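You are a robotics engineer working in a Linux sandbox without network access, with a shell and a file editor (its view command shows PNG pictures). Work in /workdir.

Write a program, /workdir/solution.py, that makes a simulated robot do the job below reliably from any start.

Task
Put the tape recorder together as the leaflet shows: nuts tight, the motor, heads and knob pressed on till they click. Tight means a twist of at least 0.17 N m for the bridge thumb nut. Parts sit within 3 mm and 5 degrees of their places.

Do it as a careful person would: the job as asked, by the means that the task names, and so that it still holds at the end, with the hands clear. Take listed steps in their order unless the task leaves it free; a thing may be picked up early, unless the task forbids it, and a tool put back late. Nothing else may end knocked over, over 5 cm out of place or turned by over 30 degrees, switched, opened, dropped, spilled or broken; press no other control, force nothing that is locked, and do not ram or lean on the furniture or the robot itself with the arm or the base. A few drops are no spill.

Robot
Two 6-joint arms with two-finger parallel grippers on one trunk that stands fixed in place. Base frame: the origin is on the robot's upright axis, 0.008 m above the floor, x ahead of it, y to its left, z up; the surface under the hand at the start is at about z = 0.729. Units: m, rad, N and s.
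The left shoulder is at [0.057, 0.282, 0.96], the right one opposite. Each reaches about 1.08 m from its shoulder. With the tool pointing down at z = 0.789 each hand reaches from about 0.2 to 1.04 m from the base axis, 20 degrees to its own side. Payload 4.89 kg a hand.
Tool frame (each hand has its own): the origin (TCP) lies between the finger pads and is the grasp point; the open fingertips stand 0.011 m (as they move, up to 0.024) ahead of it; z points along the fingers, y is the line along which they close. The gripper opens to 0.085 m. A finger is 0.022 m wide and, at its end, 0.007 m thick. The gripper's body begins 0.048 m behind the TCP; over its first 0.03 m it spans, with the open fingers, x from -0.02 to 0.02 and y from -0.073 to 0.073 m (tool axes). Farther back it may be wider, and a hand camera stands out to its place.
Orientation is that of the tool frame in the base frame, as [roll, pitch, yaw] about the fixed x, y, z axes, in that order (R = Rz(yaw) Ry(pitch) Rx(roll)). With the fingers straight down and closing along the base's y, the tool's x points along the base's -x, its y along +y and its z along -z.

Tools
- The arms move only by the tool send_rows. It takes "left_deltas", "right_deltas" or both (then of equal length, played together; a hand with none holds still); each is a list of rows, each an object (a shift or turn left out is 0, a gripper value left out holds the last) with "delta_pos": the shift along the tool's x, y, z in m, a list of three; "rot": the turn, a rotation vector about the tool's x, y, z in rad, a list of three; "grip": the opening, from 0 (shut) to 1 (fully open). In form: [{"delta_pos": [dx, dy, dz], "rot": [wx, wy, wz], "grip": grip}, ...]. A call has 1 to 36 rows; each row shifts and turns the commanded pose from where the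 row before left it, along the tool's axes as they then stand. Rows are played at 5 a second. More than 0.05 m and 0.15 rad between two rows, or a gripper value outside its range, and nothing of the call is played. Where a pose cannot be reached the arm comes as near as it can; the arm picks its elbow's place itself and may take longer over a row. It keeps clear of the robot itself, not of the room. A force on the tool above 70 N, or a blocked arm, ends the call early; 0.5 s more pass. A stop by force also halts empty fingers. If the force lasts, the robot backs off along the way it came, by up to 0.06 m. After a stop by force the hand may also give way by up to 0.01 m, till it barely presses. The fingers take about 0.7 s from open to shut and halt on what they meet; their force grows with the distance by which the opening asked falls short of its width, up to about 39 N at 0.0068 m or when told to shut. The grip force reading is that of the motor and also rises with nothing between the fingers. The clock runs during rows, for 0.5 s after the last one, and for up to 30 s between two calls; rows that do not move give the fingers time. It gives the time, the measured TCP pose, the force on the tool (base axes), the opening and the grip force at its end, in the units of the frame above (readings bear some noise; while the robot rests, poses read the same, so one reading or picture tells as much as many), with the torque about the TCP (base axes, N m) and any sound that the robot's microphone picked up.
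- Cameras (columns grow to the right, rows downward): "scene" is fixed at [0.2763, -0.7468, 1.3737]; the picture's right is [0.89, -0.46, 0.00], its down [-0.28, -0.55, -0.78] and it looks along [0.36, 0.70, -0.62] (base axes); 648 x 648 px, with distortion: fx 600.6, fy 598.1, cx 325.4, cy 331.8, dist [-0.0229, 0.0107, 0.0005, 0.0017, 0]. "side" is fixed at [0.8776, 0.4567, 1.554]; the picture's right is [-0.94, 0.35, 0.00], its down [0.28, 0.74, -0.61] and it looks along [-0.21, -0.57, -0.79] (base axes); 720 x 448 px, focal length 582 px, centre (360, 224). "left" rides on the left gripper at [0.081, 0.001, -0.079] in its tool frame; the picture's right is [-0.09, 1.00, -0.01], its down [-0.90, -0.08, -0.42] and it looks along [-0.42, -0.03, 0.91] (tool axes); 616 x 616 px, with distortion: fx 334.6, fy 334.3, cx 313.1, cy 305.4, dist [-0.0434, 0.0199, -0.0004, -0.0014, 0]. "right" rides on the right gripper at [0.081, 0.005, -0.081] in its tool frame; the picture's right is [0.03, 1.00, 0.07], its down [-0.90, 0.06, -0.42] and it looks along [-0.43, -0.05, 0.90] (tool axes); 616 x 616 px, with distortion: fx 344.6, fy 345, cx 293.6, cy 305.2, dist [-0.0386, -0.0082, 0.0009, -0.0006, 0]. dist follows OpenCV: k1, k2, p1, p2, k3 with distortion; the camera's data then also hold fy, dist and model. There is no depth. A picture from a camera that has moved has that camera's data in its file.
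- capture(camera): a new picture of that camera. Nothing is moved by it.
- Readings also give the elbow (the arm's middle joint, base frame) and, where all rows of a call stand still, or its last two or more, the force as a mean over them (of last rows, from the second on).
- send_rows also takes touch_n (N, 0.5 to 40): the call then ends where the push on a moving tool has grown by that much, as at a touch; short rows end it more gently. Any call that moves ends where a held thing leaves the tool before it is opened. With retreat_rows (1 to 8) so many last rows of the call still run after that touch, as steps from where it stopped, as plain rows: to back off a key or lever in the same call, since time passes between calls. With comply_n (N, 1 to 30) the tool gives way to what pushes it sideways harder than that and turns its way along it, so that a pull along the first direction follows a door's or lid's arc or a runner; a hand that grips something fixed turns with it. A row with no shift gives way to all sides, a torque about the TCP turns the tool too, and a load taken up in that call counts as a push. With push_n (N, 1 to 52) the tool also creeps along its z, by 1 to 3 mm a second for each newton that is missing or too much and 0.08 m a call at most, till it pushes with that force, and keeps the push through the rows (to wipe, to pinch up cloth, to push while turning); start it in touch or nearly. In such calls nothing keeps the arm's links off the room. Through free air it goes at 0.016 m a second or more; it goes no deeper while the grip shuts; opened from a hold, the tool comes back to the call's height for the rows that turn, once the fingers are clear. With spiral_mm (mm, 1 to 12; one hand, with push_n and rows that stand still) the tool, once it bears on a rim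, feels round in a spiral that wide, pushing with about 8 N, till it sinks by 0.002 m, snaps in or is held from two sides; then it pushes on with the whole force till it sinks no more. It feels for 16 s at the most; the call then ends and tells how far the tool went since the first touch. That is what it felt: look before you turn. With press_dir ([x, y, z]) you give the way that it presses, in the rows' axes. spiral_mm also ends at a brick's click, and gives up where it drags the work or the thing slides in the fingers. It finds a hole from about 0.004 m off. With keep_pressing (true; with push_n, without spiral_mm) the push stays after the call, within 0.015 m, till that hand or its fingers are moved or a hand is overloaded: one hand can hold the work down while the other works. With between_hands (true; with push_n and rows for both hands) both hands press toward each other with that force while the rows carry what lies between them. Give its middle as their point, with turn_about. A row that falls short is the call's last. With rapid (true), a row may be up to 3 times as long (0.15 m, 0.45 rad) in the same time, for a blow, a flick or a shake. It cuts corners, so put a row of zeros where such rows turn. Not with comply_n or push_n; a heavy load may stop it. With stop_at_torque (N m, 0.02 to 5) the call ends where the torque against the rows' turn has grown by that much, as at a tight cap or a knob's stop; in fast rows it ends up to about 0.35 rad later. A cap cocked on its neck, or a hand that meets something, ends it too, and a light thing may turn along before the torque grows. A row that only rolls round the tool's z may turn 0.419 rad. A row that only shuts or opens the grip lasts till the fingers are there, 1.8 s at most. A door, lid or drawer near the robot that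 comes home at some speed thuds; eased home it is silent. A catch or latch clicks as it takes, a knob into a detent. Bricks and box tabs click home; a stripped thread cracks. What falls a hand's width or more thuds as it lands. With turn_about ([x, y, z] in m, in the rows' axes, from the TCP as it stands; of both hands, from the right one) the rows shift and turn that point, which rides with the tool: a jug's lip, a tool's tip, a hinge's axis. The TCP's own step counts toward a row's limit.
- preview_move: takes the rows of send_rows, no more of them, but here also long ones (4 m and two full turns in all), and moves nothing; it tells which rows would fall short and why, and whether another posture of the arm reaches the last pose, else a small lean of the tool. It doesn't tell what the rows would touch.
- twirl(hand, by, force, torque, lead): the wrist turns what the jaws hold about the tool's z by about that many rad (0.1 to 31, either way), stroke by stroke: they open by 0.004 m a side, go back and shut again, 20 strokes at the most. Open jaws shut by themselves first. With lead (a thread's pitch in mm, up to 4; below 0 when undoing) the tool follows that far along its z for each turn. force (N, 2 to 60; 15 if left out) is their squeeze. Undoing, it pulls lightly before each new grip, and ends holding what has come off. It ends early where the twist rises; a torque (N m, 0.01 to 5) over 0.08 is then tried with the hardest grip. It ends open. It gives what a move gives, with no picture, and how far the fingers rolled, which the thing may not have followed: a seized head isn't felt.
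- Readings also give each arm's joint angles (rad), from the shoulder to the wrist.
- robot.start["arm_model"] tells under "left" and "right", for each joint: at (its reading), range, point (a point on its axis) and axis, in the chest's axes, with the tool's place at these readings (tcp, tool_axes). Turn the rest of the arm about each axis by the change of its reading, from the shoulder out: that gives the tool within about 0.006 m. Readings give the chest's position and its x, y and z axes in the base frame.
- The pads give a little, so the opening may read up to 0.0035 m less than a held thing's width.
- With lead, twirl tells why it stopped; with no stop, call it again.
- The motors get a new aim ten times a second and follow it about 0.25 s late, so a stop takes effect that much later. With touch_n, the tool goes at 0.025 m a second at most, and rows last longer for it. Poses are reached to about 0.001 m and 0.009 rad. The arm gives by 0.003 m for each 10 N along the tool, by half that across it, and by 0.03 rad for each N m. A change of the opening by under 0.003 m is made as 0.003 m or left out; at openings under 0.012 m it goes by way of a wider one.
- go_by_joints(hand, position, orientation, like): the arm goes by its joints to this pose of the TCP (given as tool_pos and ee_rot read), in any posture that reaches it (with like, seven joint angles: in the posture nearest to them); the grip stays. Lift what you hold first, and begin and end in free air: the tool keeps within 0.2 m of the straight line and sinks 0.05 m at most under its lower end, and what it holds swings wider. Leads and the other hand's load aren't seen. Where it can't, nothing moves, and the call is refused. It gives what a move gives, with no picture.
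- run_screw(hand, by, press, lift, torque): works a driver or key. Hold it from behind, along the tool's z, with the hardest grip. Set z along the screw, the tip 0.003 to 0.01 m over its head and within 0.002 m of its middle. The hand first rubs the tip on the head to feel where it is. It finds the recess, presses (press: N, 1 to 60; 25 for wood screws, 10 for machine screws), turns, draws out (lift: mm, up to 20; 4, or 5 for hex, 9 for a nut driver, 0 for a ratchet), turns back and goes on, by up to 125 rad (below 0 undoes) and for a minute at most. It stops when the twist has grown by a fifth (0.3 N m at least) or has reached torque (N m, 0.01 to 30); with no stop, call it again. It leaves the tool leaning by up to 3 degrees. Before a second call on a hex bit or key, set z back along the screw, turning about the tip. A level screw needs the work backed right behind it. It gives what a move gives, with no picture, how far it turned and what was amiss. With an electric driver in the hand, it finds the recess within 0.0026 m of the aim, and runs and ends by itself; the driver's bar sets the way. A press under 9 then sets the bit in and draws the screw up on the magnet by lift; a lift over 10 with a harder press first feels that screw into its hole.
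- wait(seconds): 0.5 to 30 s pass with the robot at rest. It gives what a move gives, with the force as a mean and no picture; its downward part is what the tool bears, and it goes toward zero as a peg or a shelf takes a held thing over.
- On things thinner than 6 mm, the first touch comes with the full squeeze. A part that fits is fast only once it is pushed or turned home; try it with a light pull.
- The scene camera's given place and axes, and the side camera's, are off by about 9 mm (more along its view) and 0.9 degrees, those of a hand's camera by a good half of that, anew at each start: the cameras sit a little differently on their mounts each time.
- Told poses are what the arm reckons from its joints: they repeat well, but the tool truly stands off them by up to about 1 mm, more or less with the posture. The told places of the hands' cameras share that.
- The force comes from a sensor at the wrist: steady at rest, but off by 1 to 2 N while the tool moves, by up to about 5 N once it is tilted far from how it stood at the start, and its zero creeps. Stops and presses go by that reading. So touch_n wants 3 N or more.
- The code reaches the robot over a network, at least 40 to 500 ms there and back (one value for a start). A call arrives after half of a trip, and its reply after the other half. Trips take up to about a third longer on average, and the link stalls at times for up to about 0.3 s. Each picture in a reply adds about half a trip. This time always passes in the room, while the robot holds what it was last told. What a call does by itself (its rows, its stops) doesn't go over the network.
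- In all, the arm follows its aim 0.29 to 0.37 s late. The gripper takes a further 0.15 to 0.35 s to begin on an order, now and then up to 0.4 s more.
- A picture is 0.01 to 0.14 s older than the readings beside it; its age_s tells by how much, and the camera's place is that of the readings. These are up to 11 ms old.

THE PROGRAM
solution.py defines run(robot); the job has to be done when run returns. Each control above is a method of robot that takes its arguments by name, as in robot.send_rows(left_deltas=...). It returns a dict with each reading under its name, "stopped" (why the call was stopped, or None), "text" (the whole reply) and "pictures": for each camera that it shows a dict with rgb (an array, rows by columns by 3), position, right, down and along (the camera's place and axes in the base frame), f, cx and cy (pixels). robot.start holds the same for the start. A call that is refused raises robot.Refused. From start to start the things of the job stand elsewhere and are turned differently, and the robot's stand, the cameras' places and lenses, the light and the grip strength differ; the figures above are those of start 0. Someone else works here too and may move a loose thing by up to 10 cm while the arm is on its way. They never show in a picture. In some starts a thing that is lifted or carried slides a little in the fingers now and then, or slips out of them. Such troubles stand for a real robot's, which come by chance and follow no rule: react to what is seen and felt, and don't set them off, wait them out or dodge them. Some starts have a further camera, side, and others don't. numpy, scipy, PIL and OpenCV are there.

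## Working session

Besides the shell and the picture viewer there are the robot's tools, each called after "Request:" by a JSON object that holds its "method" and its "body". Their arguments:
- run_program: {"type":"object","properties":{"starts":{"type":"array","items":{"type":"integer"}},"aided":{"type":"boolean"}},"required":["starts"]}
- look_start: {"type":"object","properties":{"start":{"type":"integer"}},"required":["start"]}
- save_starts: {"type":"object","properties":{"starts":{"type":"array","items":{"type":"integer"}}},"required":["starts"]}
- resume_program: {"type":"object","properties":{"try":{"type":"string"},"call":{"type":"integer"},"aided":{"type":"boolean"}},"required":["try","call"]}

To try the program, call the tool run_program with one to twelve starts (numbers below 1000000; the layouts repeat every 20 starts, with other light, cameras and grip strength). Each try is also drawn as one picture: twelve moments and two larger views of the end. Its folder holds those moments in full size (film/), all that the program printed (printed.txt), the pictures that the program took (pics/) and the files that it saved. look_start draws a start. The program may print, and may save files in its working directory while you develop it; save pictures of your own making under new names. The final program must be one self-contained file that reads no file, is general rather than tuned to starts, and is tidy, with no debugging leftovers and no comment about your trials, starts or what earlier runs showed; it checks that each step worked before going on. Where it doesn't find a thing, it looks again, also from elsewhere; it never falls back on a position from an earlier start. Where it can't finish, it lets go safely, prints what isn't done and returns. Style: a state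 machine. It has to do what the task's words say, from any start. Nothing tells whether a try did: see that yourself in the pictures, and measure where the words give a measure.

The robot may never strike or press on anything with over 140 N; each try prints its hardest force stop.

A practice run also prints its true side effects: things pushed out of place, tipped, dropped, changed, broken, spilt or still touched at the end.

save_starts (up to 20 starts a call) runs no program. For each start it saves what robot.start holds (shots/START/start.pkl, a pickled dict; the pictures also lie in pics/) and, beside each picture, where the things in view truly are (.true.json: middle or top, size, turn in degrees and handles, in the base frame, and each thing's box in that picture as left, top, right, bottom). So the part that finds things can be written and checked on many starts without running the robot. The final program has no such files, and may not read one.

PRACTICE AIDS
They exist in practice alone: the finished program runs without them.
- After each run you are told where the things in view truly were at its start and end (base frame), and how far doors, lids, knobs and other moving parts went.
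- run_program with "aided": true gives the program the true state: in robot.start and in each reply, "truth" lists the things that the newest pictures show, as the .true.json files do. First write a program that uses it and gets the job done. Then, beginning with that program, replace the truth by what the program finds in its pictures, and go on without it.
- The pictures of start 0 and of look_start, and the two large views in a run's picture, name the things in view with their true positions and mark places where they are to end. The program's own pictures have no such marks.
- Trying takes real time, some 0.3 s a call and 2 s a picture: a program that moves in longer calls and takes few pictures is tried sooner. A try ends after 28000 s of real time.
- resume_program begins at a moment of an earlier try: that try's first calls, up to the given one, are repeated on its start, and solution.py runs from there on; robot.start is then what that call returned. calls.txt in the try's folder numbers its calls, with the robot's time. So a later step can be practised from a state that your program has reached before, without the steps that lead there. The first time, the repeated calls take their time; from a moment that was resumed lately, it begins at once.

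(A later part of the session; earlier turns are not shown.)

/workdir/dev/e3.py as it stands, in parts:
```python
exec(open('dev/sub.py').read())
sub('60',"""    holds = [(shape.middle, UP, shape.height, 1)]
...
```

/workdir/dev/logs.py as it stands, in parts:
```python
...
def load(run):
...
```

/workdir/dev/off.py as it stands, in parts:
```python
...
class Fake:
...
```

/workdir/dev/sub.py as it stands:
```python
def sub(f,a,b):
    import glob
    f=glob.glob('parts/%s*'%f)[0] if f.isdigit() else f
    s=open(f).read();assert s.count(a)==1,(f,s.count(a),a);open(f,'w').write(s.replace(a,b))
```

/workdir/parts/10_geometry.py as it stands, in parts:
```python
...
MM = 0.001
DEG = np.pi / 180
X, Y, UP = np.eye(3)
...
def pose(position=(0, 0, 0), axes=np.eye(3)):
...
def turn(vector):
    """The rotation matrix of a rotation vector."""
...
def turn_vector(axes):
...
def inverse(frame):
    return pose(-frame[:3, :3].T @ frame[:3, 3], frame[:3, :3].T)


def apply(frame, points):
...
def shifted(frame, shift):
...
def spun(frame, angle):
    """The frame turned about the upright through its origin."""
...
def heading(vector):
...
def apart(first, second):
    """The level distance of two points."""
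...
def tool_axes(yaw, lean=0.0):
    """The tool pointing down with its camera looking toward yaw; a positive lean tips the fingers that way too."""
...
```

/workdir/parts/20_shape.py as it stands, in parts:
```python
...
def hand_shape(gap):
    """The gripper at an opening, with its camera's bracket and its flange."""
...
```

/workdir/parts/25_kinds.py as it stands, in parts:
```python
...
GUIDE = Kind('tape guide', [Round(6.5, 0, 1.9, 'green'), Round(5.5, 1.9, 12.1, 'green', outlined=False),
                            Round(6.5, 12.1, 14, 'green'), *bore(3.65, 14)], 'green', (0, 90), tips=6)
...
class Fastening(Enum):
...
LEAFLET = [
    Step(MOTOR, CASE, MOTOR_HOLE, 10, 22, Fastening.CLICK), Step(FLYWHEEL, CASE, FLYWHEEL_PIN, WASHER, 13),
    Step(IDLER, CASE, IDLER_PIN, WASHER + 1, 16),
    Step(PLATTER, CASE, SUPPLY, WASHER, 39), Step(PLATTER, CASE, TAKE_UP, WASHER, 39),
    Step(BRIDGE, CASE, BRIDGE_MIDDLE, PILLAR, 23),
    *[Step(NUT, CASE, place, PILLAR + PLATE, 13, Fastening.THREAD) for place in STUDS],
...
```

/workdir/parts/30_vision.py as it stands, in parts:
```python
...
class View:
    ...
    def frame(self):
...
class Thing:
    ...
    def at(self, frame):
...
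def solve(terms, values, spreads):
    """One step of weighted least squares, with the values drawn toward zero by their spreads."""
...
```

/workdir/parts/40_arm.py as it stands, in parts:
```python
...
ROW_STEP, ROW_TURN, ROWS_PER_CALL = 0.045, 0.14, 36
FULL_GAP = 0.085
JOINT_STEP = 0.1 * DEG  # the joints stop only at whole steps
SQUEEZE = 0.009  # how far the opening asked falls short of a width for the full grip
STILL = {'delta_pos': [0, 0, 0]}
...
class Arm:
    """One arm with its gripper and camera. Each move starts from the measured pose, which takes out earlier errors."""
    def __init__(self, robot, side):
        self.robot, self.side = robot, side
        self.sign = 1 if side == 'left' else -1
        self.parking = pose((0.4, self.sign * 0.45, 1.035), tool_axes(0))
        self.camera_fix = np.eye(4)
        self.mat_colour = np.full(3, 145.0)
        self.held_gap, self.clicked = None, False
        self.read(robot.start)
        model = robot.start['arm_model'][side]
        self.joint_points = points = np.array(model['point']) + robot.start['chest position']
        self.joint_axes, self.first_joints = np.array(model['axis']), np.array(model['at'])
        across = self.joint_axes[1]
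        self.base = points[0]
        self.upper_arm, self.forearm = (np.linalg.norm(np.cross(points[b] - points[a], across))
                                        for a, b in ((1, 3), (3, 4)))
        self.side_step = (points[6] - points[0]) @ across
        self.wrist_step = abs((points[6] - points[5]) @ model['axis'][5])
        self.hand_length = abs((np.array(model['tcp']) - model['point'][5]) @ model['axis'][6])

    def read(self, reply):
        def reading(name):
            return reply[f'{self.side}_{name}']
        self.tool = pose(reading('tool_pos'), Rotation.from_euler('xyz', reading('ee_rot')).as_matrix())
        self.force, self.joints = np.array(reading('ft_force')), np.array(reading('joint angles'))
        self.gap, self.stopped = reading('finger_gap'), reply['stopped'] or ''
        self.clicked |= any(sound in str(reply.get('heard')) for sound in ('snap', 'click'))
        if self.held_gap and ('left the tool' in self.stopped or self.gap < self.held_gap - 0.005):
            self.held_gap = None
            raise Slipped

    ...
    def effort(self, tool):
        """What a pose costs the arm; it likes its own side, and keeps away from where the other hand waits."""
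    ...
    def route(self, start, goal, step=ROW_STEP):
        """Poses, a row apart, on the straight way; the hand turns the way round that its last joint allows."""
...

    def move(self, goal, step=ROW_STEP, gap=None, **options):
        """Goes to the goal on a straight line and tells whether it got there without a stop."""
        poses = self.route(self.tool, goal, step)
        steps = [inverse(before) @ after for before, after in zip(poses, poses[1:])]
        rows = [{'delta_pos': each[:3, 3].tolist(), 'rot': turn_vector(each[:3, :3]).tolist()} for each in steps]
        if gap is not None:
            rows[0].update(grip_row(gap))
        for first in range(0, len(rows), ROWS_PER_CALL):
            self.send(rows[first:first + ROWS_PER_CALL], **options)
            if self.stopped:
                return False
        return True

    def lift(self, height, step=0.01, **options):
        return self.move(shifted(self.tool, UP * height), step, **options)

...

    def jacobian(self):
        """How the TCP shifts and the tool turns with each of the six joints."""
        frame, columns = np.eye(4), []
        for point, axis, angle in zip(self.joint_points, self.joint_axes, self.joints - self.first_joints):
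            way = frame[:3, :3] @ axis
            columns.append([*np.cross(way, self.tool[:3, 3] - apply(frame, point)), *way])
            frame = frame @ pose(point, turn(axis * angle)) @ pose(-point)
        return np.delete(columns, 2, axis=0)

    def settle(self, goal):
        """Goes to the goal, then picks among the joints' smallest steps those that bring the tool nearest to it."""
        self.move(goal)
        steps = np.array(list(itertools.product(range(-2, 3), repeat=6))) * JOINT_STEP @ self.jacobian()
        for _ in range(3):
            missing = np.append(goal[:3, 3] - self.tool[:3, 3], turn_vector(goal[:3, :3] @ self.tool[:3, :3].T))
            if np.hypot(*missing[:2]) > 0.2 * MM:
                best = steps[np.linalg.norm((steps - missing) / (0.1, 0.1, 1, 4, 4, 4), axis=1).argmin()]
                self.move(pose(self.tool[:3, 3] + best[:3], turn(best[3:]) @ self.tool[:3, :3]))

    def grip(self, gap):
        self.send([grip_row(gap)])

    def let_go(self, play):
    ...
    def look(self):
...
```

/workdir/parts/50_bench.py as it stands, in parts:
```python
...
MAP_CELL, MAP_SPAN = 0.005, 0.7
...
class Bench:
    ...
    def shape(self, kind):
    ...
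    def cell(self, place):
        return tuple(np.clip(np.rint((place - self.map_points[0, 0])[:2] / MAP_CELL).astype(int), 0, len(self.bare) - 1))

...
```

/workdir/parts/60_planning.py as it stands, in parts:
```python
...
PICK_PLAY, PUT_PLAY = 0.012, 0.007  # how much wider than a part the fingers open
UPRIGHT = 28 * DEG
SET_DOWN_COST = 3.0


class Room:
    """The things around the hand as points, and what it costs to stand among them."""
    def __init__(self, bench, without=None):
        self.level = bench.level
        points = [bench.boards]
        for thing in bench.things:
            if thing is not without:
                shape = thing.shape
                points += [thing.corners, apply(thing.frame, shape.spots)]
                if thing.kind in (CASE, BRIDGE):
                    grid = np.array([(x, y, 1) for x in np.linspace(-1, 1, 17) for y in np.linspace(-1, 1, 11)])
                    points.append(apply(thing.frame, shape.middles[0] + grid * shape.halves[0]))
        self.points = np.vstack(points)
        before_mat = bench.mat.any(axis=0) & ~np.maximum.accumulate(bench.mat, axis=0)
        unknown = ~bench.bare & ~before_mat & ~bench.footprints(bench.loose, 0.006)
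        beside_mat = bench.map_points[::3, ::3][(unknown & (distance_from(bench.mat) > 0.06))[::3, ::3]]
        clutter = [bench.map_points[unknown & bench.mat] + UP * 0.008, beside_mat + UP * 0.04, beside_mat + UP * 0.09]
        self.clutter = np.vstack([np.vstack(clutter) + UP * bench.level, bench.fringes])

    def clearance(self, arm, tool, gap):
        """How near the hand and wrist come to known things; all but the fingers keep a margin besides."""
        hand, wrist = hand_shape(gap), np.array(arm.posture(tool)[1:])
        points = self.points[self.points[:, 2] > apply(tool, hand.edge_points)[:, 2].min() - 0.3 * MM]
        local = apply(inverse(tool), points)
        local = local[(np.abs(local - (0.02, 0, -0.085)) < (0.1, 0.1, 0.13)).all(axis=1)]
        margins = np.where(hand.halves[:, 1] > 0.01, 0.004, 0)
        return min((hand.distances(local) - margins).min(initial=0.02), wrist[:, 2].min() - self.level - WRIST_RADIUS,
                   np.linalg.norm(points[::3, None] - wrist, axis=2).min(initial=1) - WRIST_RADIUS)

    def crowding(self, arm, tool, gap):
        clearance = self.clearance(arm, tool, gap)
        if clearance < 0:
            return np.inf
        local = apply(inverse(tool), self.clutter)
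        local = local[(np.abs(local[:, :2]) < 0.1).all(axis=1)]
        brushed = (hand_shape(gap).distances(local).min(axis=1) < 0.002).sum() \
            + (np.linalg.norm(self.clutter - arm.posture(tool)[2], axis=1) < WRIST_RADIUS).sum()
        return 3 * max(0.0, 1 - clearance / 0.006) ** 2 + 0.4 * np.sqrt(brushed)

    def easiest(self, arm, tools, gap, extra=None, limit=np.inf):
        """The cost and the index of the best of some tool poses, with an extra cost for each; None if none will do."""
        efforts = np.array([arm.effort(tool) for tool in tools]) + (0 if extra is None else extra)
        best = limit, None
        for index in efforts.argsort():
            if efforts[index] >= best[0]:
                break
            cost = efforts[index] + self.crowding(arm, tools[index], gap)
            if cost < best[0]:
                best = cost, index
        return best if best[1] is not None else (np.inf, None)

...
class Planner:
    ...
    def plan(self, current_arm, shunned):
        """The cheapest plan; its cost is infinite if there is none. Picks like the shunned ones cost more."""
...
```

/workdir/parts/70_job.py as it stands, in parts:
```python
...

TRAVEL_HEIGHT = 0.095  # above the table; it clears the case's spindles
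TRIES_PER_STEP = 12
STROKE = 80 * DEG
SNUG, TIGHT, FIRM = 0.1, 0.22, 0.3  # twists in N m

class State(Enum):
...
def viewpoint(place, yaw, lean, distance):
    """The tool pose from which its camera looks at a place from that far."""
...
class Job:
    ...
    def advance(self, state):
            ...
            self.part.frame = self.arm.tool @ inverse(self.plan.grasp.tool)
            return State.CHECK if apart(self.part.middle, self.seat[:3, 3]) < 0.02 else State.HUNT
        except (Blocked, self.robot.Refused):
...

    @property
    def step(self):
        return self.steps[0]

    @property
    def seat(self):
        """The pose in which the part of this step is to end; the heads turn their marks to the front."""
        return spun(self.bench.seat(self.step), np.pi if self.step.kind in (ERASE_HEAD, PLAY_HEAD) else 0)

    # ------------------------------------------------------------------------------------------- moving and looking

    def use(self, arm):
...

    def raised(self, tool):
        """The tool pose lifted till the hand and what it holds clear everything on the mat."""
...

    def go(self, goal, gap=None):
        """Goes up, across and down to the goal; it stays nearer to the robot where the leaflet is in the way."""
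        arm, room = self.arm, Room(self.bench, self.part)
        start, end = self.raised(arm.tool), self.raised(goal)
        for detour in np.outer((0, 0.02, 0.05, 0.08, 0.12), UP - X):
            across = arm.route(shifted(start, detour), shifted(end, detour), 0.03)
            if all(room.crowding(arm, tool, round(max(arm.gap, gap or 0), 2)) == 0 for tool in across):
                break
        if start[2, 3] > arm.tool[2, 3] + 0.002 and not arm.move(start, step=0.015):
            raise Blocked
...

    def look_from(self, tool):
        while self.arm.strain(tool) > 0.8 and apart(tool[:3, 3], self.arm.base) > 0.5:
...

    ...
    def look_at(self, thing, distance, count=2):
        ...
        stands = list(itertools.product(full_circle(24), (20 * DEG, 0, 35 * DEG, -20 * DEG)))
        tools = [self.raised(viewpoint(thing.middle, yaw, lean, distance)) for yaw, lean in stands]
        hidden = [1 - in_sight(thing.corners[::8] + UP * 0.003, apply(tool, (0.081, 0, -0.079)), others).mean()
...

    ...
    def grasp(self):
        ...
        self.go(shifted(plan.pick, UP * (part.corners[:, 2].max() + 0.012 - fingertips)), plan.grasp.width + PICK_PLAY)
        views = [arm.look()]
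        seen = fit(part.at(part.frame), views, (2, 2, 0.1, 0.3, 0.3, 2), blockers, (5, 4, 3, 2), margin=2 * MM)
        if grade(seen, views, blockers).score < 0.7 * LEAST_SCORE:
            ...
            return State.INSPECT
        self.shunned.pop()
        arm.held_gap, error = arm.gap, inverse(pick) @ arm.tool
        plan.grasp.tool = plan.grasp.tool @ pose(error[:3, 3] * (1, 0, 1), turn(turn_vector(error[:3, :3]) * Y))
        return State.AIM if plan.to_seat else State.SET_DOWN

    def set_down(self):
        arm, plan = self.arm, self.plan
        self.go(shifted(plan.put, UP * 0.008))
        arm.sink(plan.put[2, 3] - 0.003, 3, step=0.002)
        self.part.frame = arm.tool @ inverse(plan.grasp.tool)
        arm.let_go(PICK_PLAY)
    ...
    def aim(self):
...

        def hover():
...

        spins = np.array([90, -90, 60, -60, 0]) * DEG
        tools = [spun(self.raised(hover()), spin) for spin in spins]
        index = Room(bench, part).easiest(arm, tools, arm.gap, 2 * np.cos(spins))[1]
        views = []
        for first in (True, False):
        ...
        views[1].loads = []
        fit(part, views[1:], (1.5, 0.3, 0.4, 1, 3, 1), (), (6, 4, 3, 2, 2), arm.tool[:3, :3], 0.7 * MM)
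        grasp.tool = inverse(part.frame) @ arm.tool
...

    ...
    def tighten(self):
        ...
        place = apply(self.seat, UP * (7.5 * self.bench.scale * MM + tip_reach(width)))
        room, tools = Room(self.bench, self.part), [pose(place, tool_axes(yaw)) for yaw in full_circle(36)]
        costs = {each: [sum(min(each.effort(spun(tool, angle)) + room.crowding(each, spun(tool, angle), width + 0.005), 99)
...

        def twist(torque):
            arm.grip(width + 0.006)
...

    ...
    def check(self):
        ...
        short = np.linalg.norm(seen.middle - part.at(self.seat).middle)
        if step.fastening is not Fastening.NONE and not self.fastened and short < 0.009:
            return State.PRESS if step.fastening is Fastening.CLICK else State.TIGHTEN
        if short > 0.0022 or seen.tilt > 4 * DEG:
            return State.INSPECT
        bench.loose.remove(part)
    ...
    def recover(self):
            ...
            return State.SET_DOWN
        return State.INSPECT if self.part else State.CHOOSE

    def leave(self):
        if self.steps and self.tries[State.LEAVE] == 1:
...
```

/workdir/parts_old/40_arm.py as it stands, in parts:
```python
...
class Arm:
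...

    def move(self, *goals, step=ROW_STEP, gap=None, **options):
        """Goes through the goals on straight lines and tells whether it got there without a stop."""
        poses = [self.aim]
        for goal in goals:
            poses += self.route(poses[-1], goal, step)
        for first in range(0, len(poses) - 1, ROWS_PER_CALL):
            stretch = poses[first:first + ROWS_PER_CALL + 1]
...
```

```bash
cd /workdir && grep " head" runs/016_start8/trace.txt | grep -v "CHOOSE>INS" | cut -c1-290 | head -22
```

```text
453 t1102 play head INSPECT>GRASP: loc s0.57 (-0.1 0.1 0.6) tilt 89 turn 2; plan 6.3 right mat g0.0 lean 0>0 1s TRUE (0.3 0.7 -0.4) t90 y0
464 t1119 play head GRASP>SET_DOWN: fit play (0.1 0.4 -0.0) <-0.0 0.0 0.2>; s0.52 TRUE (-0.6 0.4 -0.4) t90 y0
470 t1132 play head SET_DOWN>INSPECT: sink 3.2T TRUE (-0.2 -0.2 -0.5) t90 y0
475 t1153 play head INSPECT>GRASP: loc s0.61 (-0.4 -0.1 0.1) tilt 91 turn 2; plan 3.4 right mat g0.1 lean 50>41 0s TRUE (0.2 -0.0 -0.6) t90 y0
485 t1170 play head GRASP>SET_DOWN: fit play (0.0 0.3 0.1) <0.4 -0.0 -0.3>; s0.46 TRUE (0.1 -0.3 -0.6) t90 y0
491 t1185 play head SET_DOWN>INSPECT: sink 3.9T TRUE (-0.4 -0.2 -0.8) t0 y0
496 t1206 play head INSPECT>GRASP: loc s0.61 (-0.1 -0.0 -0.4) tilt 1 turn 2; plan 0.1 right seat g0.0 lean 1>3 0s TRUE (-0.3 -0.2 -0.5) t0 y3
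506 t1219 play head GRASP>AIM: fit play (0.1 0.3 0.0) <-0.0 0.1 -1.0>; s0.59 TRUE (-0.1 0.0 -0.5) t0 y0
512 t1232 play head AIM>INSERT: case (-0.1 -0.6 0.4) -0.1 s0.66 ; case (0.0 0.1 0.3) -0.1 s0.52 ; fit brid (0.1 0.3 0.3) <-0.2 0.0 0.3>; fit play (0.3 0.0 -0.0) <-0.1 2.5 0.1> TRUE (0.1 -0.3 -0.7) t1 y0
520 t1244 play head INSERT>CHECK: settle4 (0.2 0.1 1.0); sink 7.2T; HEARD snap; push15 dz-4.7 F[-5. -2. 11.] CLICK TRUE (0.2 0.0 -0.5) t2 y0
528 t1255 play head CHECK>CHOOSE: case (-0.0 -0.2 0.2) 0.2 s0.35 ; fit play (0.3 0.8 -0.2) <-0.2 -1.7 -0.8>; s0.28
535 t1275 erase head INSPECT>GRASP: loc s0.57 (-0.2 0.1 0.9) tilt 89 turn 180; plan 8.0 right mat g0.8 lean 20>20 0s TRUE (-0.4 0.1 -0.7) t90 y-179
544 t1290 erase head GRASP>SET_DOWN: fit eras (0.4 0.1 -0.1) <0.1 -0.0 0.3>; s0.54 TRUE (0.7 0.7 -0.7) t90 y179
550 t1304 erase head SET_DOWN>INSPECT: sink 4.0T TRUE (-0.0 0.2 -0.6) t90 y-179
555 t1331 erase head INSPECT>GRASP: loc s0.61 (0.1 0.3 -0.7) tilt 90 turn 180; plan 6.3 left mat g0.0 lean 0>0 1s TRUE (-0.2 -0.1 0.1) t90 y0
567 t1346 erase head GRASP>SET_DOWN: fit eras (-0.2 0.0 0.0) <-0.1 -0.0 0.1>; s0.73 TRUE (-0.2 -0.3 0.1) t90 y0
573 t1361 erase head SET_DOWN>INSPECT: sink 3.1T TRUE (0.1 -0.4 -0.0) t90 y0
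578 t1382 erase head INSPECT>GRASP: loc s0.63 (0.1 -0.3 0.2) tilt 90 turn 0; plan 3.2 left mat g0.1 lean 41>49 0s TRUE (-0.0 -0.1 -0.2) t90 y0
588 t1399 erase head GRASP>SET_DOWN: fit eras (0.4 0.2 -0.2) <-0.1 0.0 -0.2>; s0.53 TRUE (0.0 -0.6 -0.1) t90 y0
594 t1414 erase head SET_DOWN>INSPECT: sink 2.6T TRUE (-0.7 0.1 -0.2) t0 y0
599 t1436 erase head INSPECT>GRASP: loc s0.59 (-0.4 -0.2 -0.3) tilt 0 turn 0; plan 0.1 left seat g0.0 lean 0>13 0s TRUE (-0.3 0.3 0.1) t0 y0
609 t1453 erase head GRASP>AIM: fit eras (-0.3 0.3 0.0) <-0.1 -0.1 -0.4>; s0.70 TRUE (-0.7 -0.6 0.1) t0 y0
```

```bash
cd /workdir && cat > dev/t3.py <<'E'
exec(open('dev/off.py').read())
np.set_printoptions(precision=1,suppress=True,formatter={'float':lambda x:'%4.1f'%x})
for run in ['runs/016_start5']:
    L=load(run);arms={s:Arm(Fake(L[0][2]),s) for s in('left','right')}
    for line in [l for l in open(run+'/trace.txt') if 'settle4' in l][:5]:
        a0=int(line.split()[0]);print()
        for i in range(a0+2,a0+5):
            n,k,r=L[i];sd=[s for s in('left','right') if s+'_deltas' in k][0];a=arms[sd];a.read(L[i-1][2] if L[i-1][0]!='capture' else L[i-2][2]);T0=a.tool;q0=a.joints;J=a.jacobian();a.read(r)
            ask=np.r_[T0[:3,:3]@np.sum([x['delta_pos'] for x in k[sd+'_deltas']],0),T0[:3,:3]@np.sum([x['rot'] for x in k[sd+'_deltas']],0)]
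            got=np.r_[(a.tool-T0)[:3,3],turn_vector(a.tool[:3,:3]@T0[:3,:3].T)]
            print(np.linalg.solve(J.T,ask)*1000,np.linalg.solve(J.T,got)*1000,np.delete(np.rint((a.joints-q0)/JOINT_STEP),2).astype(int))
E
python dev/t3.py; python dev/calls.py 016_start5 387-390 305-310 331-346 402-408
```

```text
[ 0.0  1.7 -1.7  0.0  0.0  1.7] [-0.1  4.4 -6.4 -2.0 -0.0 -0.1] [ 0  3 -4 -1  0  0]
[ 0.0 -1.8  1.8 -1.7 -1.7  1.7] [ 1.1 -3.7  5.7  1.9  0.0  1.1] [ 0 -2  3  0  0  0]
[-1.7  1.7 -3.5 -3.5 -3.5 -0.0] [-3.5 -2.4  5.4  4.0 -9.1  4.5] [-2 -2  3  3 -5  3]

[-0.0  1.7 -3.5 -1.7 -1.7  3.5] [ 0.6  4.5 -8.9 -4.5  0.1  9.6] [ 1  2 -5 -3  0  5]
[ 0.0  0.0 -0.0 -3.5  1.7 -1.7] [-0.2 -5.0  9.3  4.3 -0.0 -0.2] [-1 -2  5  3  0  0]
[ 0.0  1.7 -3.5 -1.7  0.0 -3.5] [-1.6  4.2 -10.4 -14.1 -5.2 -10.5] [-1  2 -5 -8 -3 -6]

[ 0.0 -1.7  1.7 -1.7 -0.0  0.0] [-0.3  0.0  1.0  0.9 -1.0 -0.3] [0 1 0 1 0 0]
[-0.0 -3.5  3.5  0.0 -0.0 -0.0] [-0.1 -9.2 13.4  4.2 -0.0 -0.1] [ 0 -5  7  2  0  0]
[-0.0  3.5 -1.7  3.5  0.0 -0.0] [-0.8  5.2 -5.4 -0.2 -0.0 -0.8] [ 0  3 -4  0  0  0]

[ 0.0 -1.7  3.5  0.0 -1.7  1.7] [-1.9 -5.0 11.8  6.4 -8.2  0.1] [-1 -4  8  5 -5  0]
[-0.0  1.7 -3.4 -1.7 -1.7  0.0] [ 1.2  0.6 -0.3  0.2  0.3  1.1] [ 0  1 -1  0  0  1]
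[ 0.0  1.7 -1.7  1.8  1.7 -0.0] [-0.3  3.7 -7.6 -3.8 -0.1 -0.3] [ 0  2 -4 -2  0  0]

[-0.0  1.7 -3.5 -1.7 -1.7 -1.7] [ 0.7  4.1 -5.9 -1.6 -1.0  0.7] [ 0  2 -5 -2  0  1]
[-1.7 -1.7  1.7 -1.7 -3.5 -3.5] [-3.8 -6.3 10.1  4.4 -9.2 -3.8] [-2 -3  7  3 -5 -3]
[ 0.0  1.8 -0.0  3.5 -1.8 -1.7] [ 1.0  5.0 -6.9 -1.9  0.1 -6.0] [ 1  2 -4 -1  0 -4]
388 r7 d[ 0.7 -0.6 -2.1] r[ 7.6 20.1 44.1] g[25.5] -> [ 772.5 -102.1  851.5] [-0.1  0.  89.9] F [ 0.1  0.4 -0.8] Tz0.00 gap 25.1 0N  
389 r8 d[  0.1  -0.2 -35.7] r[ 0.1  0.  -0.1] g[] touch=7 -> [ 773.  -103.   820.3] [-0.2 -0.1 89.9] F [-0.6 -2.3 -2.4] Tz-0.04 gap 25.1 0N stopped in row 8 (right hand): 
390 r3 d[-0.1 -0.  20. ] r[0. 0. 0.] g[] -> [ 772.9 -102.5  842. ] [-0.  0. 90.] F [ 0.2  0.2 -1.5] Tz-0.02 gap 25.1 0N  
306 l15 d[-0.2  0.5 -2.6] r[ -20.    20.2 -112.4] g[25.5] -> [789.6  29.5 851.1] [ -0.2   0.2 -20.4] F [0.6 0.  0.8] Tz0.00 gap 25.9 0N  
307 l7 d[  0.4   0.4 -34.8] r[ 0.1 -0.3 -0.4] g[] touch=7 -> [789.5  30.2 816.1] [  0.2   0.  -20. ] F [0.  0.7 0.5] Tz0.02 gap 25.9 0N  
308 l11 d[0. 0. 0.] r[ 0.  0. 80.] g[25.5, 17.5] stop_=0.1 -> [790.   30.5 816.1] [   0.1   -0.1 -100.3] F [1.1 2.8 0.7] Tz0.05 gap 20.0 18N  
309 l11 d[0. 0. 0.] r[ 0.   0.  -0.3] g[25.5, 17.5] stop_=0.1 -> [790.   30.2 816.1] [  0.   -0.1 -99.8] F [0.7 0.4 0.3] Tz0.02 gap 19.7 19N  
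310 l11 d[0. 0. 0.] r[0.  0.  0.2] g[25.5, 17.5] stop_=0.1 -> [790.   30.3 815.9] [   0.1   -0.1 -100. ] F [0.3 0.2 0.6] Tz0.00 gap 20.5 18N  
332 l11 d[0. 0. 0.] r[ 0.   0.  -0.2] g[25.5, 17.5] stop_=0.1 -> [789.7  30.5 816.2] [   0.    -0.3 -100. ] F [-0.2  0.4  0.8] Tz-0.02 gap 20.5 19N  
333 l11 d[0. 0. 0.] r[ 0.  0. -0.] g[25.5, 17.5] stop_=0.1 -> [789.7  30.3 816.2] [ -0.   -0.3 -88.8] F [ 0.7 -0.1  0.3] Tz-0.13 gap 19.7 19N stopped in row 11 (left hand): 
334 l1 d[0. 0. 0.] r[0. 0. 0.] g[25.5] -> [789.6  30.3 816.2] [  0.   -0.3 -88.2] F [0.5 0.1 0.4] Tz0.01 gap 25.1 0N  
335 l9 d[ 0.4 -0.2  0.1] r[ -0.1   0.3 -68.2] g[] -> [789.5  30.3 816.5] [  0.1  -0.1 -20.1] F [0.1 0.  0.3] Tz0.01 gap 25.1 0N  
336 l1 d[0. 0. 0.] r[0. 0. 0.] g[0.0] -> [789.5  30.4 816.4] [  0.1  -0.1 -20.1] F [0.  0.8 0.8] Tz-0.02 gap 20.5 41N  
337 l36 d[0. 0. 0.] r[ 0.   0.  41.3] g[] stop_=0.22 -> [789.5  30.4 816.4] [  0.1  -0.1 -30.9] F [0.3 0.5 0.8] Tz-0.08 gap 19.7 41N stopped in row 11 (left hand): 
338 l1 d[0. 0. 0.] r[0. 0. 0.] g[25.5] -> [789.5  30.4 816.4] [  0.1  -0.1 -30.9] F [0.4 0.2 0.2] Tz0.01 gap 25.7 0N  
339 l2 d[ 0.4 -0.4 -0.1] r[ -0.    0.1 -10.9] g[] -> [790.5  30.1 816.2] [  0.1  -0.  -19.9] F [0.3 0.4 0.1] Tz0.01 gap 25.9 0N  
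340 l1 d[0. 0. 0.] r[0. 0. 0.] g[0.0] -> [790.5  30.  816.3] [  0.1  -0.1 -20. ] F [0.1 0.2 0.8] Tz0.02 gap 20.5 41N  
341 l36 d[0. 0. 0.] r[ 0.   0.  41.3] g[] stop_=0.3 -> [790.4  29.8 816.2] [ -0.1  -0.1 -42.4] F [0.2 0.3 0.2] Tz-0.14 gap 20.0 41N stopped in row 22 (left hand): 
342 l1 d[0. 0. 0.] r[0. 0. 0.] g[25.5] -> [790.4  29.8 816.2] [ -0.1  -0.1 -41.9] F [0.2 0.3 0.3] Tz0.00 gap 25.9 0N  
343 l3 d[-0.6 -0.   0.1] r[ -0.1  -0.  -21.9] g[] -> [789.3  30.  816.3] [ -0.   -0.1 -20. ] F [0.4 0.1 0.5] Tz0.01 gap 25.9 0N  
344 l1 d[0. 0. 0.] r[0. 0. 0.] g[0.0] -> [789.4  30.4 816.3] [  0.   0. -20.] F [0.6 1.7 0.6] Tz0.07 gap 20.5 40N  
345 l36 d[0. 0. 0.] r[ 0.   0.  41.3] g[] stop_=0.3 -> [789.5  30.4 816.2] [  0.1   0.2 -43.6] F [0.8 0.5 0.3] Tz-0.14 gap 20.0 41N stopped in row 22 (left hand): 
346 l1 d[0. 0. 0.] r[0. 0. 0.] g[25.5] -> [789.4  30.4 816.2] [  0.1   0.2 -43.6] F [0.1 0.5 0.5] Tz0.02 gap 25.9 0N  
403 r1 d[0. 0. 0.] r[0. 0. 0.] g[10.5] -> [ 772.9 -100.8  819.9] [ 0.5 -2.9 22.2] F [ 1.1  2.9 -0.7] Tz0.05 gap 20.5 36N  
404 r3 d[ 0.   0.1 37.8] r[0. 0. 0.] g[] -> [ 772.7 -101.4  858. ] [ 0.4 -3.1 22.3] F [ -0.4   0.8 -10.8] Tz0.03 gap 20.0 35N  
405 r12 d[-0.1 -0.7 -0.6] r[-3.5  1.5 89.6] g[] -> [ 773.1 -102.6  857.6] [  0.2   0.3 -67.2] F [-0.2 -0.1 -9.9] Tz0.00 gap 20.0 36N  
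406 wait secon=0.5 -> [ 773.1 -102.6  857.5] [  0.2   0.3 -67.1] F [  0.   -0.4 -10.3] Tz0.01 gap 20.0 36N  
407 capture
408 r12 d[-0.   0.5 -0.1] r[  0.5  -0.2 -89.8] g[] -> [ 773.1 -101.7  857. ] [-0.1 -0.1 -9.6] F [-0.2 -0.2 -0.9] Tz0.01 gap 10.5 0N stopped in row 8 (right hand): 
```

```bash
cd /workdir && cat > dev/t3.py <<'E'
exec(open('dev/off.py').read())
np.set_printoptions(precision=1,suppress=True,formatter={'float':lambda x:'%4.1f'%x})
L=load('016_start8')
for sd in('left','right'):
    q=np.unique(np.array([r[2][sd+'_tool_pos'] for r in L if r[0]=='wait']),axis=0)
    for j in range(3):
        P=np.arange(.6,3.5,.0001)*1e-3;s=np.abs(np.exp(2j*np.pi*q[:,j,None]/P).mean(0));print(sd,j,len(q),'%.4f %.2f'%(P[s.argmax()]*1e3,s.max()),end=' | ')
A=[]
for run in glob.glob('runs/01[456]_*'):
    L=load(run);arms={s:Arm(Fake(L[0][2]),s) for s in('left','right')}
    for line in [l for l in open(run+'/trace.txt') if 'settle4' in l or 'settle6' in l]:
        a0=int(line.split()[0])
        for i in range(a0+2,a0+5):
            n,k,r=L[i];sd=[s for s in('left','right') if s+'_deltas' in k][0];a=arms[sd];a.read(L[i-1][2] if L[i-1][0]!='capture' else L[i-2][2]);T0=a.tool;a.read(r)
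            ask=np.r_[T0[:3,:3]@np.sum([x['delta_pos'] for x in k[sd+'_deltas']],0),T0[:3,:3]@np.sum([x['rot'] for x in k[sd+'_deltas']],0)]
            got=np.r_[(a.tool-T0)[:3,3],turn_vector(a.tool[:3,:3]@T0[:3,:3].T)];A.append((ask*1000,got*1000,run[7]))
im=np.full((300,1200,3),255,np.uint8)
for c,(jn,s) in enumerate((((0,1),50),((3,4),10),((5,),10),(None,50))):
    cv2.line(im,(c*300,300),(c*300+300,0),(200,200,200));cv2.line(im,(c*300+150,300),(c*300+150,0),(200,200,200));cv2.line(im,(0,150),(1200,150),(200,200,200))
    for x,y,r in A:
      for u,v in ([(x[k],y[k]) for k in jn] if jn else [(np.linalg.norm(x[:3]),np.linalg.norm(y[:3]))]): cv2.circle(im,(int(c*300+150+u*s),int(150-v*s)),2,{'4':(0,0,255),'5':(255,0,0),'6':(0,160,0)}[r],-1)
cv2.imwrite('v/a.png',im)
E
python dev/t3.py
```

```text
left 0 136 2.7890 0.32 | left 1 136 1.1145 0.33 | left 2 136 3.1528 0.44 | right 0 76 3.0379 0.47 | right 1 76 2.4077 0.40 | right 2 76 2.1913 0.51 | 
```

View /workdir/v/a.png

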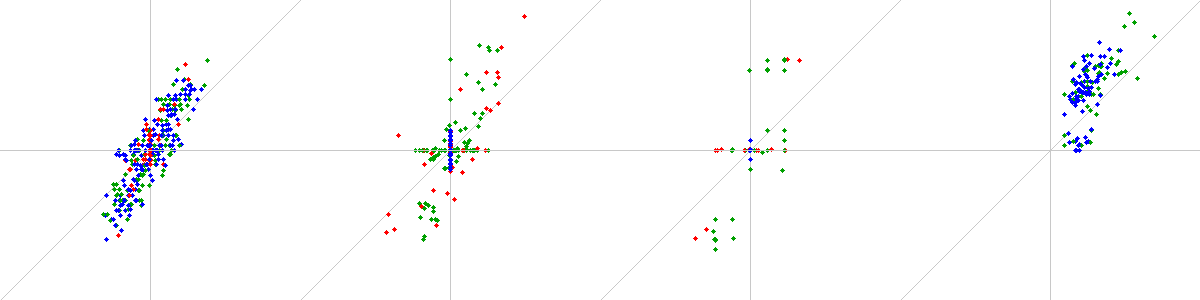

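```bash
cd /workdir && cat > dev/e4.py <<'E'
exec(open('dev/sub.py').read())
def cut(f,a,b,new):
    import glob
    f=glob.glob('parts/%s*'%f)[0];s=open(f).read();i=s.index(a);k=s.index(b,i);open(f,'w').write(s[:i]+new+s[k:])
sub('10',"    return pose(-frame[:3, :3].T @ frame[:3, 3], frame[:3, :3].T)","    return np.linalg.inv(frame)")
cut('40','    def jacobian(self','    def grip(self','''    def settle(self, goal):
        """Goes to the goal and takes out what is missing; the arm follows only whole millimetres."""
        self.move(goal)
        for _ in range(2):
            missing = goal[:3, 3] - self.tool[:3, 3]
            if np.abs(missing[:2]).max() > 0.6 * MM:
                self.move(shifted(self.tool, np.round(missing, 3)))

''')
sub('40',"""        self.joint_points = points = np.array(model['point']) + robot.start['chest position']
        self.joint_axes, self.first_joints = np.array(model['axis']), np.array(model['at'])
        across = self.joint_axes[1]
""","""        points = np.array(model['point']) + robot.start['chest position']
        across = np.array(model['axis'][1])
""")
sub('40',"""        self.force, self.joints = np.array(reading('ft_force')), np.array(reading('joint angles'))
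        self.gap, self.stopped = reading('finger_gap'), reply['stopped'] or ''
""","""        self.force, self.gap, self.stopped = np.array(reading('ft_force')), reading('finger_gap'), reply['stopped'] or ''
""")
sub('40',"JOINT_STEP = 0.1 * DEG  # the joints stop only at whole steps\n","")
sub('40','''    def move(self, goal, step=ROW_STEP, gap=None, **options):
        """Goes to the goal on a straight line and tells whether it got there without a stop."""
        poses = self.route(self.tool, goal, step)
''','''    def move(self, *goals, step=ROW_STEP, gap=None, **options):
        """Goes through the goals on straight lines and tells whether it got there without a stop."""
        poses = [self.tool]
        for goal in goals:
            poses += self.route(poses[-1], goal, step)[1:]
''')
sub('40',"UP * height), step, **options)","UP * height), step=step, **options)")
sub('50',"""        return tuple(np.clip(np.rint((place - self.map_points[0, 0])[:2] / MAP_CELL).astype(int), 0, len(self.bare) - 1))""",
"""        return tuple(np.clip(np.rint((place - self.map_points[0, 0]).T[:2] / MAP_CELL).astype(int), 0, len(self.bare) - 1))""")
sub('60',"SET_DOWN_COST = 3.0\n","SET_DOWN_COST = 3.0\nTRAVEL_HEIGHT = 0.095  # of an empty hand above the table; it clears the case's spindles\n")
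sub('70',"TRAVEL_HEIGHT = 0.095  # above the table; it clears the case's spindles\n","CARRY_STEP = 0.015\n")
sub('60',"        self.level = bench.level\n","        self.bench, self.level = bench, bench.level\n")
sub('60','''bench.fringes])

''','''bench.fringes])

    @functools.cached_property
    def tops(self):
        """A map of the highest thing near each place."""
        tops, points = np.full(self.bench.bare.shape, self.level), np.vstack([self.points, self.clutter + UP * 0.025])
        points = points[points[:, 2] < self.level + TRAVEL_HEIGHT]
        np.maximum.at(tops, self.bench.cell(points), points[:, 2])
        return cv2.dilate(tops, cv2.getStructuringElement(cv2.MORPH_ELLIPSE, (9, 9)))

    def raised(self, tool, load=None):
        """The tool pose lifted clear of everything below it. A load, given in the tool's frame, is kept low."""
        points, tops = apply(tool, hand_shape(0.05).edge_points), self.level + TRAVEL_HEIGHT
        if load:
            points = np.vstack([points, apply(tool, load.corners)])
            tops = np.maximum(self.tops[self.bench.cell(points)], self.level + 0.8 * load.shape.height) + 0.012
        return shifted(tool, UP * max(0.0, (tops - points[:, 2]).max()))

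    def way(self, arm, goal, gap, load):
        """Poses that lead up and across to above the goal, nearer to the robot where the leaflet is in the way."""
        for detour in np.outer((0, 0.02, 0.05, 0.08, 0.12), UP - X):
            ends = [self.raised(tool, load) for tool in (arm.tool, goal)]
            line = arm.route(*[shifted(tool, detour) for tool in ends], 0.014 if load else 0.04)
            if load and not detour.any():
                needed = np.array([self.raised(shifted(tool, -UP * TRAVEL_HEIGHT), load)[2, 3] for tool in line])
                needed = cv2.dilate(np.append(needed[:-1], ends[1][2, 3]), np.ones((3, 1))).ravel()
                roof = np.minimum(np.maximum.accumulate(needed), np.maximum.accumulate(needed[::-1])[::-1])
                line = [shifted(tool, UP * (height - tool[2, 3])) for tool, height in zip(line, roof)]
            if all(self.crowding(arm, tool, gap) == 0 for tool in line):
                break
        return [ends[0], *line, ends[1]] if detour.any() else line

''')
cut('70','    def raised(self, tool):','    def look_from','''    def go(self, goal, gap=None):
        """Goes up, across and gently down to the goal; slowly, if the hand holds something."""
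        arm = self.arm
        way = Room(self.bench, self.load and self.part).way(arm, goal, round(max(arm.gap, gap or 0), 2), self.load)
        if not (arm.move(way[0], step=CARRY_STEP) and arm.move(*way[1:], step=CARRY_STEP if self.load else ROW_STEP, gap=gap)
                and (way[-1][2, 3] < goal[2, 3] + 0.001 or arm.move(goal, step=0.005, touch_n=7))):
            raise Blocked

''')
sub('70','''    # ------------------------------------------------------------------------------------------- moving and looking
''','''    @property
    def load(self):
        """The held part in the tool's frame, if there is one."""
        return self.part.at(inverse(self.plan.grasp.tool)) if self.arm.held_gap else None

    @property
    def at_seat(self):
        return apart(self.part.middle, self.seat[:3, 3]) < 0.01

    # ------------------------------------------------------------------------------------------- moving and looking
''')
sub('70',"State.CHECK if apart(self.part.middle, self.seat[:3, 3]) < 0.02 else","State.CHECK if self.at_seat else")
sub('70',"tools = [self.raised(viewpoint(","tools = [room.raised(viewpoint(")
sub('70',"""        spins = np.array([90, -90, 60, -60, 0]) * DEG
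        tools = [spun(self.raised(hover()), spin) for spin in spins]
        index = Room(bench, part).easiest(arm, tools, arm.gap, 2 * np.cos(spins))[1]
""","""        room, spins = Room(bench, part), np.array([90, -90, 60, -60, 0]) * DEG
        tools = [room.raised(spun(hover(), spin), self.load) for spin in spins]
        index = room.easiest(arm, tools, arm.gap, 2 * np.cos(spins))[1]
""")
sub('70',"""        self.shunned.pop()
        arm.held_gap, error = arm.gap, inverse(pick) @ arm.tool
        plan.grasp.tool = plan.grasp.tool @ pose(error[:3, 3] * (1, 0, 1), turn(turn_vector(error[:3, :3]) * Y))
""","""        arm.held_gap, error = arm.gap, inverse(pick) @ arm.tool
        plan.grasp.tool = plan.grasp.tool @ pose(error[:3, 3] * (1, 0, 1), turn(turn_vector(error[:3, :3]) * Y))
        arm.lift(0.008, step=0.004)
        if arm.force[2] < unloaded - STUCK:
            arm.lift(-0.008, step=0.004)
            arm.let_go(PUT_PLAY)
            raise Blocked
        self.shunned.pop()
""")
sub('70',"        views = [arm.look()]\n","        views, unloaded = [arm.look()], arm.force[2]\n")
sub('70',"STROKE = 80 * DEG\n","STUCK = 6  # a pull in N that is more than any part weighs\nSTROKE = 72 * DEG\n")
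cut('70','        room, tools = Room(self.bench, self.part), [pose(place','        def twist(torque)','''        pins = [self.bench.seat(step)[:3, 3] - place for step in LEAFLET if step.kind is GUIDE]
        tools = [pose(place, tool_axes(heading(min(pins, key=np.linalg.norm)) + flip)) for flip in (0, np.pi)]
        arm, middle = min(itertools.product(self.arms, tools), key=lambda choice: (choice[0] is not arm) + sum(
            choice[0].effort(spun(choice[1], side * STROKE / 2)) for side in (-1, 0, 1)))
        self.use(arm)
        start = spun(middle, STROKE / 2)

''')
sub('70',"""        if step.fastening is not Fastening.NONE and not self.fastened and short < 0.009:
            return State.PRESS if step.fastening is Fastening.CLICK else State.TIGHTEN
        if short > 0.0022 or seen.tilt > 4 * DEG:
""","""        home = short < 0.0025 and seen.tilt < 4 * DEG
        if step.fastening is not Fastening.NONE and not (home and self.fastened) and short < 0.009:
            return State.PRESS if step.fastening is Fastening.CLICK else State.TIGHTEN
        if not home:
""")
sub('70',"        return State.INSPECT if self.part else State.CHOOSE\n\n    def leave","        return State.CHOOSE if not self.part else State.CHECK if self.at_seat else State.INSPECT\n\n    def leave")
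E
python dev/e4.py && sed -n 2,4p dev/e4.py >> dev/sub.py && cat dev/sub.py && grep -h "flywheel GRASP>AIM" runs/016_start8/trace.txt | cut -c1-20 && python dev/calls.py 016_start8 120-124 520-528
```

```text
def sub(f,a,b):
    import glob
    f=glob.glob('parts/%s*'%f)[0] if f.isdigit() else f
    s=open(f).read();assert s.count(a)==1,(f,s.count(a),a);open(f,'w').write(s.replace(a,b))
def cut(f,a,b,new):
    import glob
    f=glob.glob('parts/%s*'%f)[0];s=open(f).read();i=s.index(a);k=s.index(b,i);open(f,'w').write(s[:i]+new+s[k:])
109 t250 flywheel GR
121 l9 d[  0.3   0.2 -44.9] r[-0.1 -0.1  0.2] g[] touch=7 -> [649.7   1.6 819.1] [ -0.2  -0.5 -46.9] F [ 0.  -0.4 -1.7] Tz0.02 gap 51.7 37N  
122 wait secon=0.5 -> [649.6   1.6 819.2] [ -0.3  -0.4 -46.9] F [ 0.3 -0.3 -1.8] Tz0.02 gap 51.7 37N  
123 capture
124 l1 d[ 0.3 -0.  -5.2] r[-0.1 -0.2  0.2] g[] -> [649.6   1.6 814.6] [  0.4  -0.4 -47.4] F [-0.3  0.  -2.1] Tz0.02 gap 51.7 37N  
521 r1 d[-0.8  0.6 -6.1] r[ 0.1 -2.5  0.3] g[] -> [681.6   0.6 841.7] [ 2.9  0.9 -7.2] F [-1.1  0.1 -0.5] Tz-0.02 gap 12.4 35N  
522 r1 d[-0.3 -0.1 -0.6] r[0.  0.  0.2] g[] -> [681.6   0.8 840.1] [ 2.9  0.9 -7.2] F [-0.6 -0.3 -0.5] Tz-0.01 gap 12.4 36N  
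523 r1 d[-0.4 -0.2 -0.2] r[0.1 0.1 0.2] g[] -> [680.5  -0.2 839.3] [ 3.   0.9 -7.6] F [-0.9  0.4 -0.5] Tz-0.03 gap 12.4 35N  
524 r1 d[0.6 0.8 1.4] r[ 0.1 -0.2 -0.2] g[] -> [681.4   0.7 841.5] [ 3.   0.9 -7.8] F [-1.1  0.1 -0.5] Tz-0.03 gap 12.4 35N  
525 r5 d[ -0.    0.  -13.6] r[0. 0. 0.] g[] touch=8 -> [681.2   0.7 835.1] [ 2.8  0.9 -7.8] F [-1.3  0.1 -4.2] Tz-0.03 gap 12.4 36N stopped in row 5 (right hand): 
526 r4 d[0. 0. 0.] r[0. 0. 0.] g[] push_=15 -> [681.3   0.7 830.4] [ 3.   0.9 -7.8] F [-4.7 -1.7 10.8] Tz-0.02 gap 12.4 35N  snap
527 r1 d[-0.  -0.   5.4] r[0. 0. 0.] g[] -> [681.3   0.7 830.4] [ 3.   0.9 -7.8] F [-1.4  0.1  0. ] Tz-0.01 gap 12.4 35N  
528 r1 d[0. 0. 0.] r[0. 0. 0.] g[19.4] -> [681.4   0.9 829.5] [ 3.   0.9 -7.8] F [-1.5 -0.1 -0.4] Tz-0.01 gap 19.6 0N  
```

```bash
cd /workdir && python - <<'E'
exec(open('dev/sub.py').read())
sub('70',"(1.5, 0.3, 0.4, 1, 3, 1), (), (6, 4, 3, 2, 2)","(0.6, 0.2, 0.2, 0.2, 0.3, 0.3), (), (6, 4, 3, 2, 2)")
E
python build.py
```

```text
1892 lines
```

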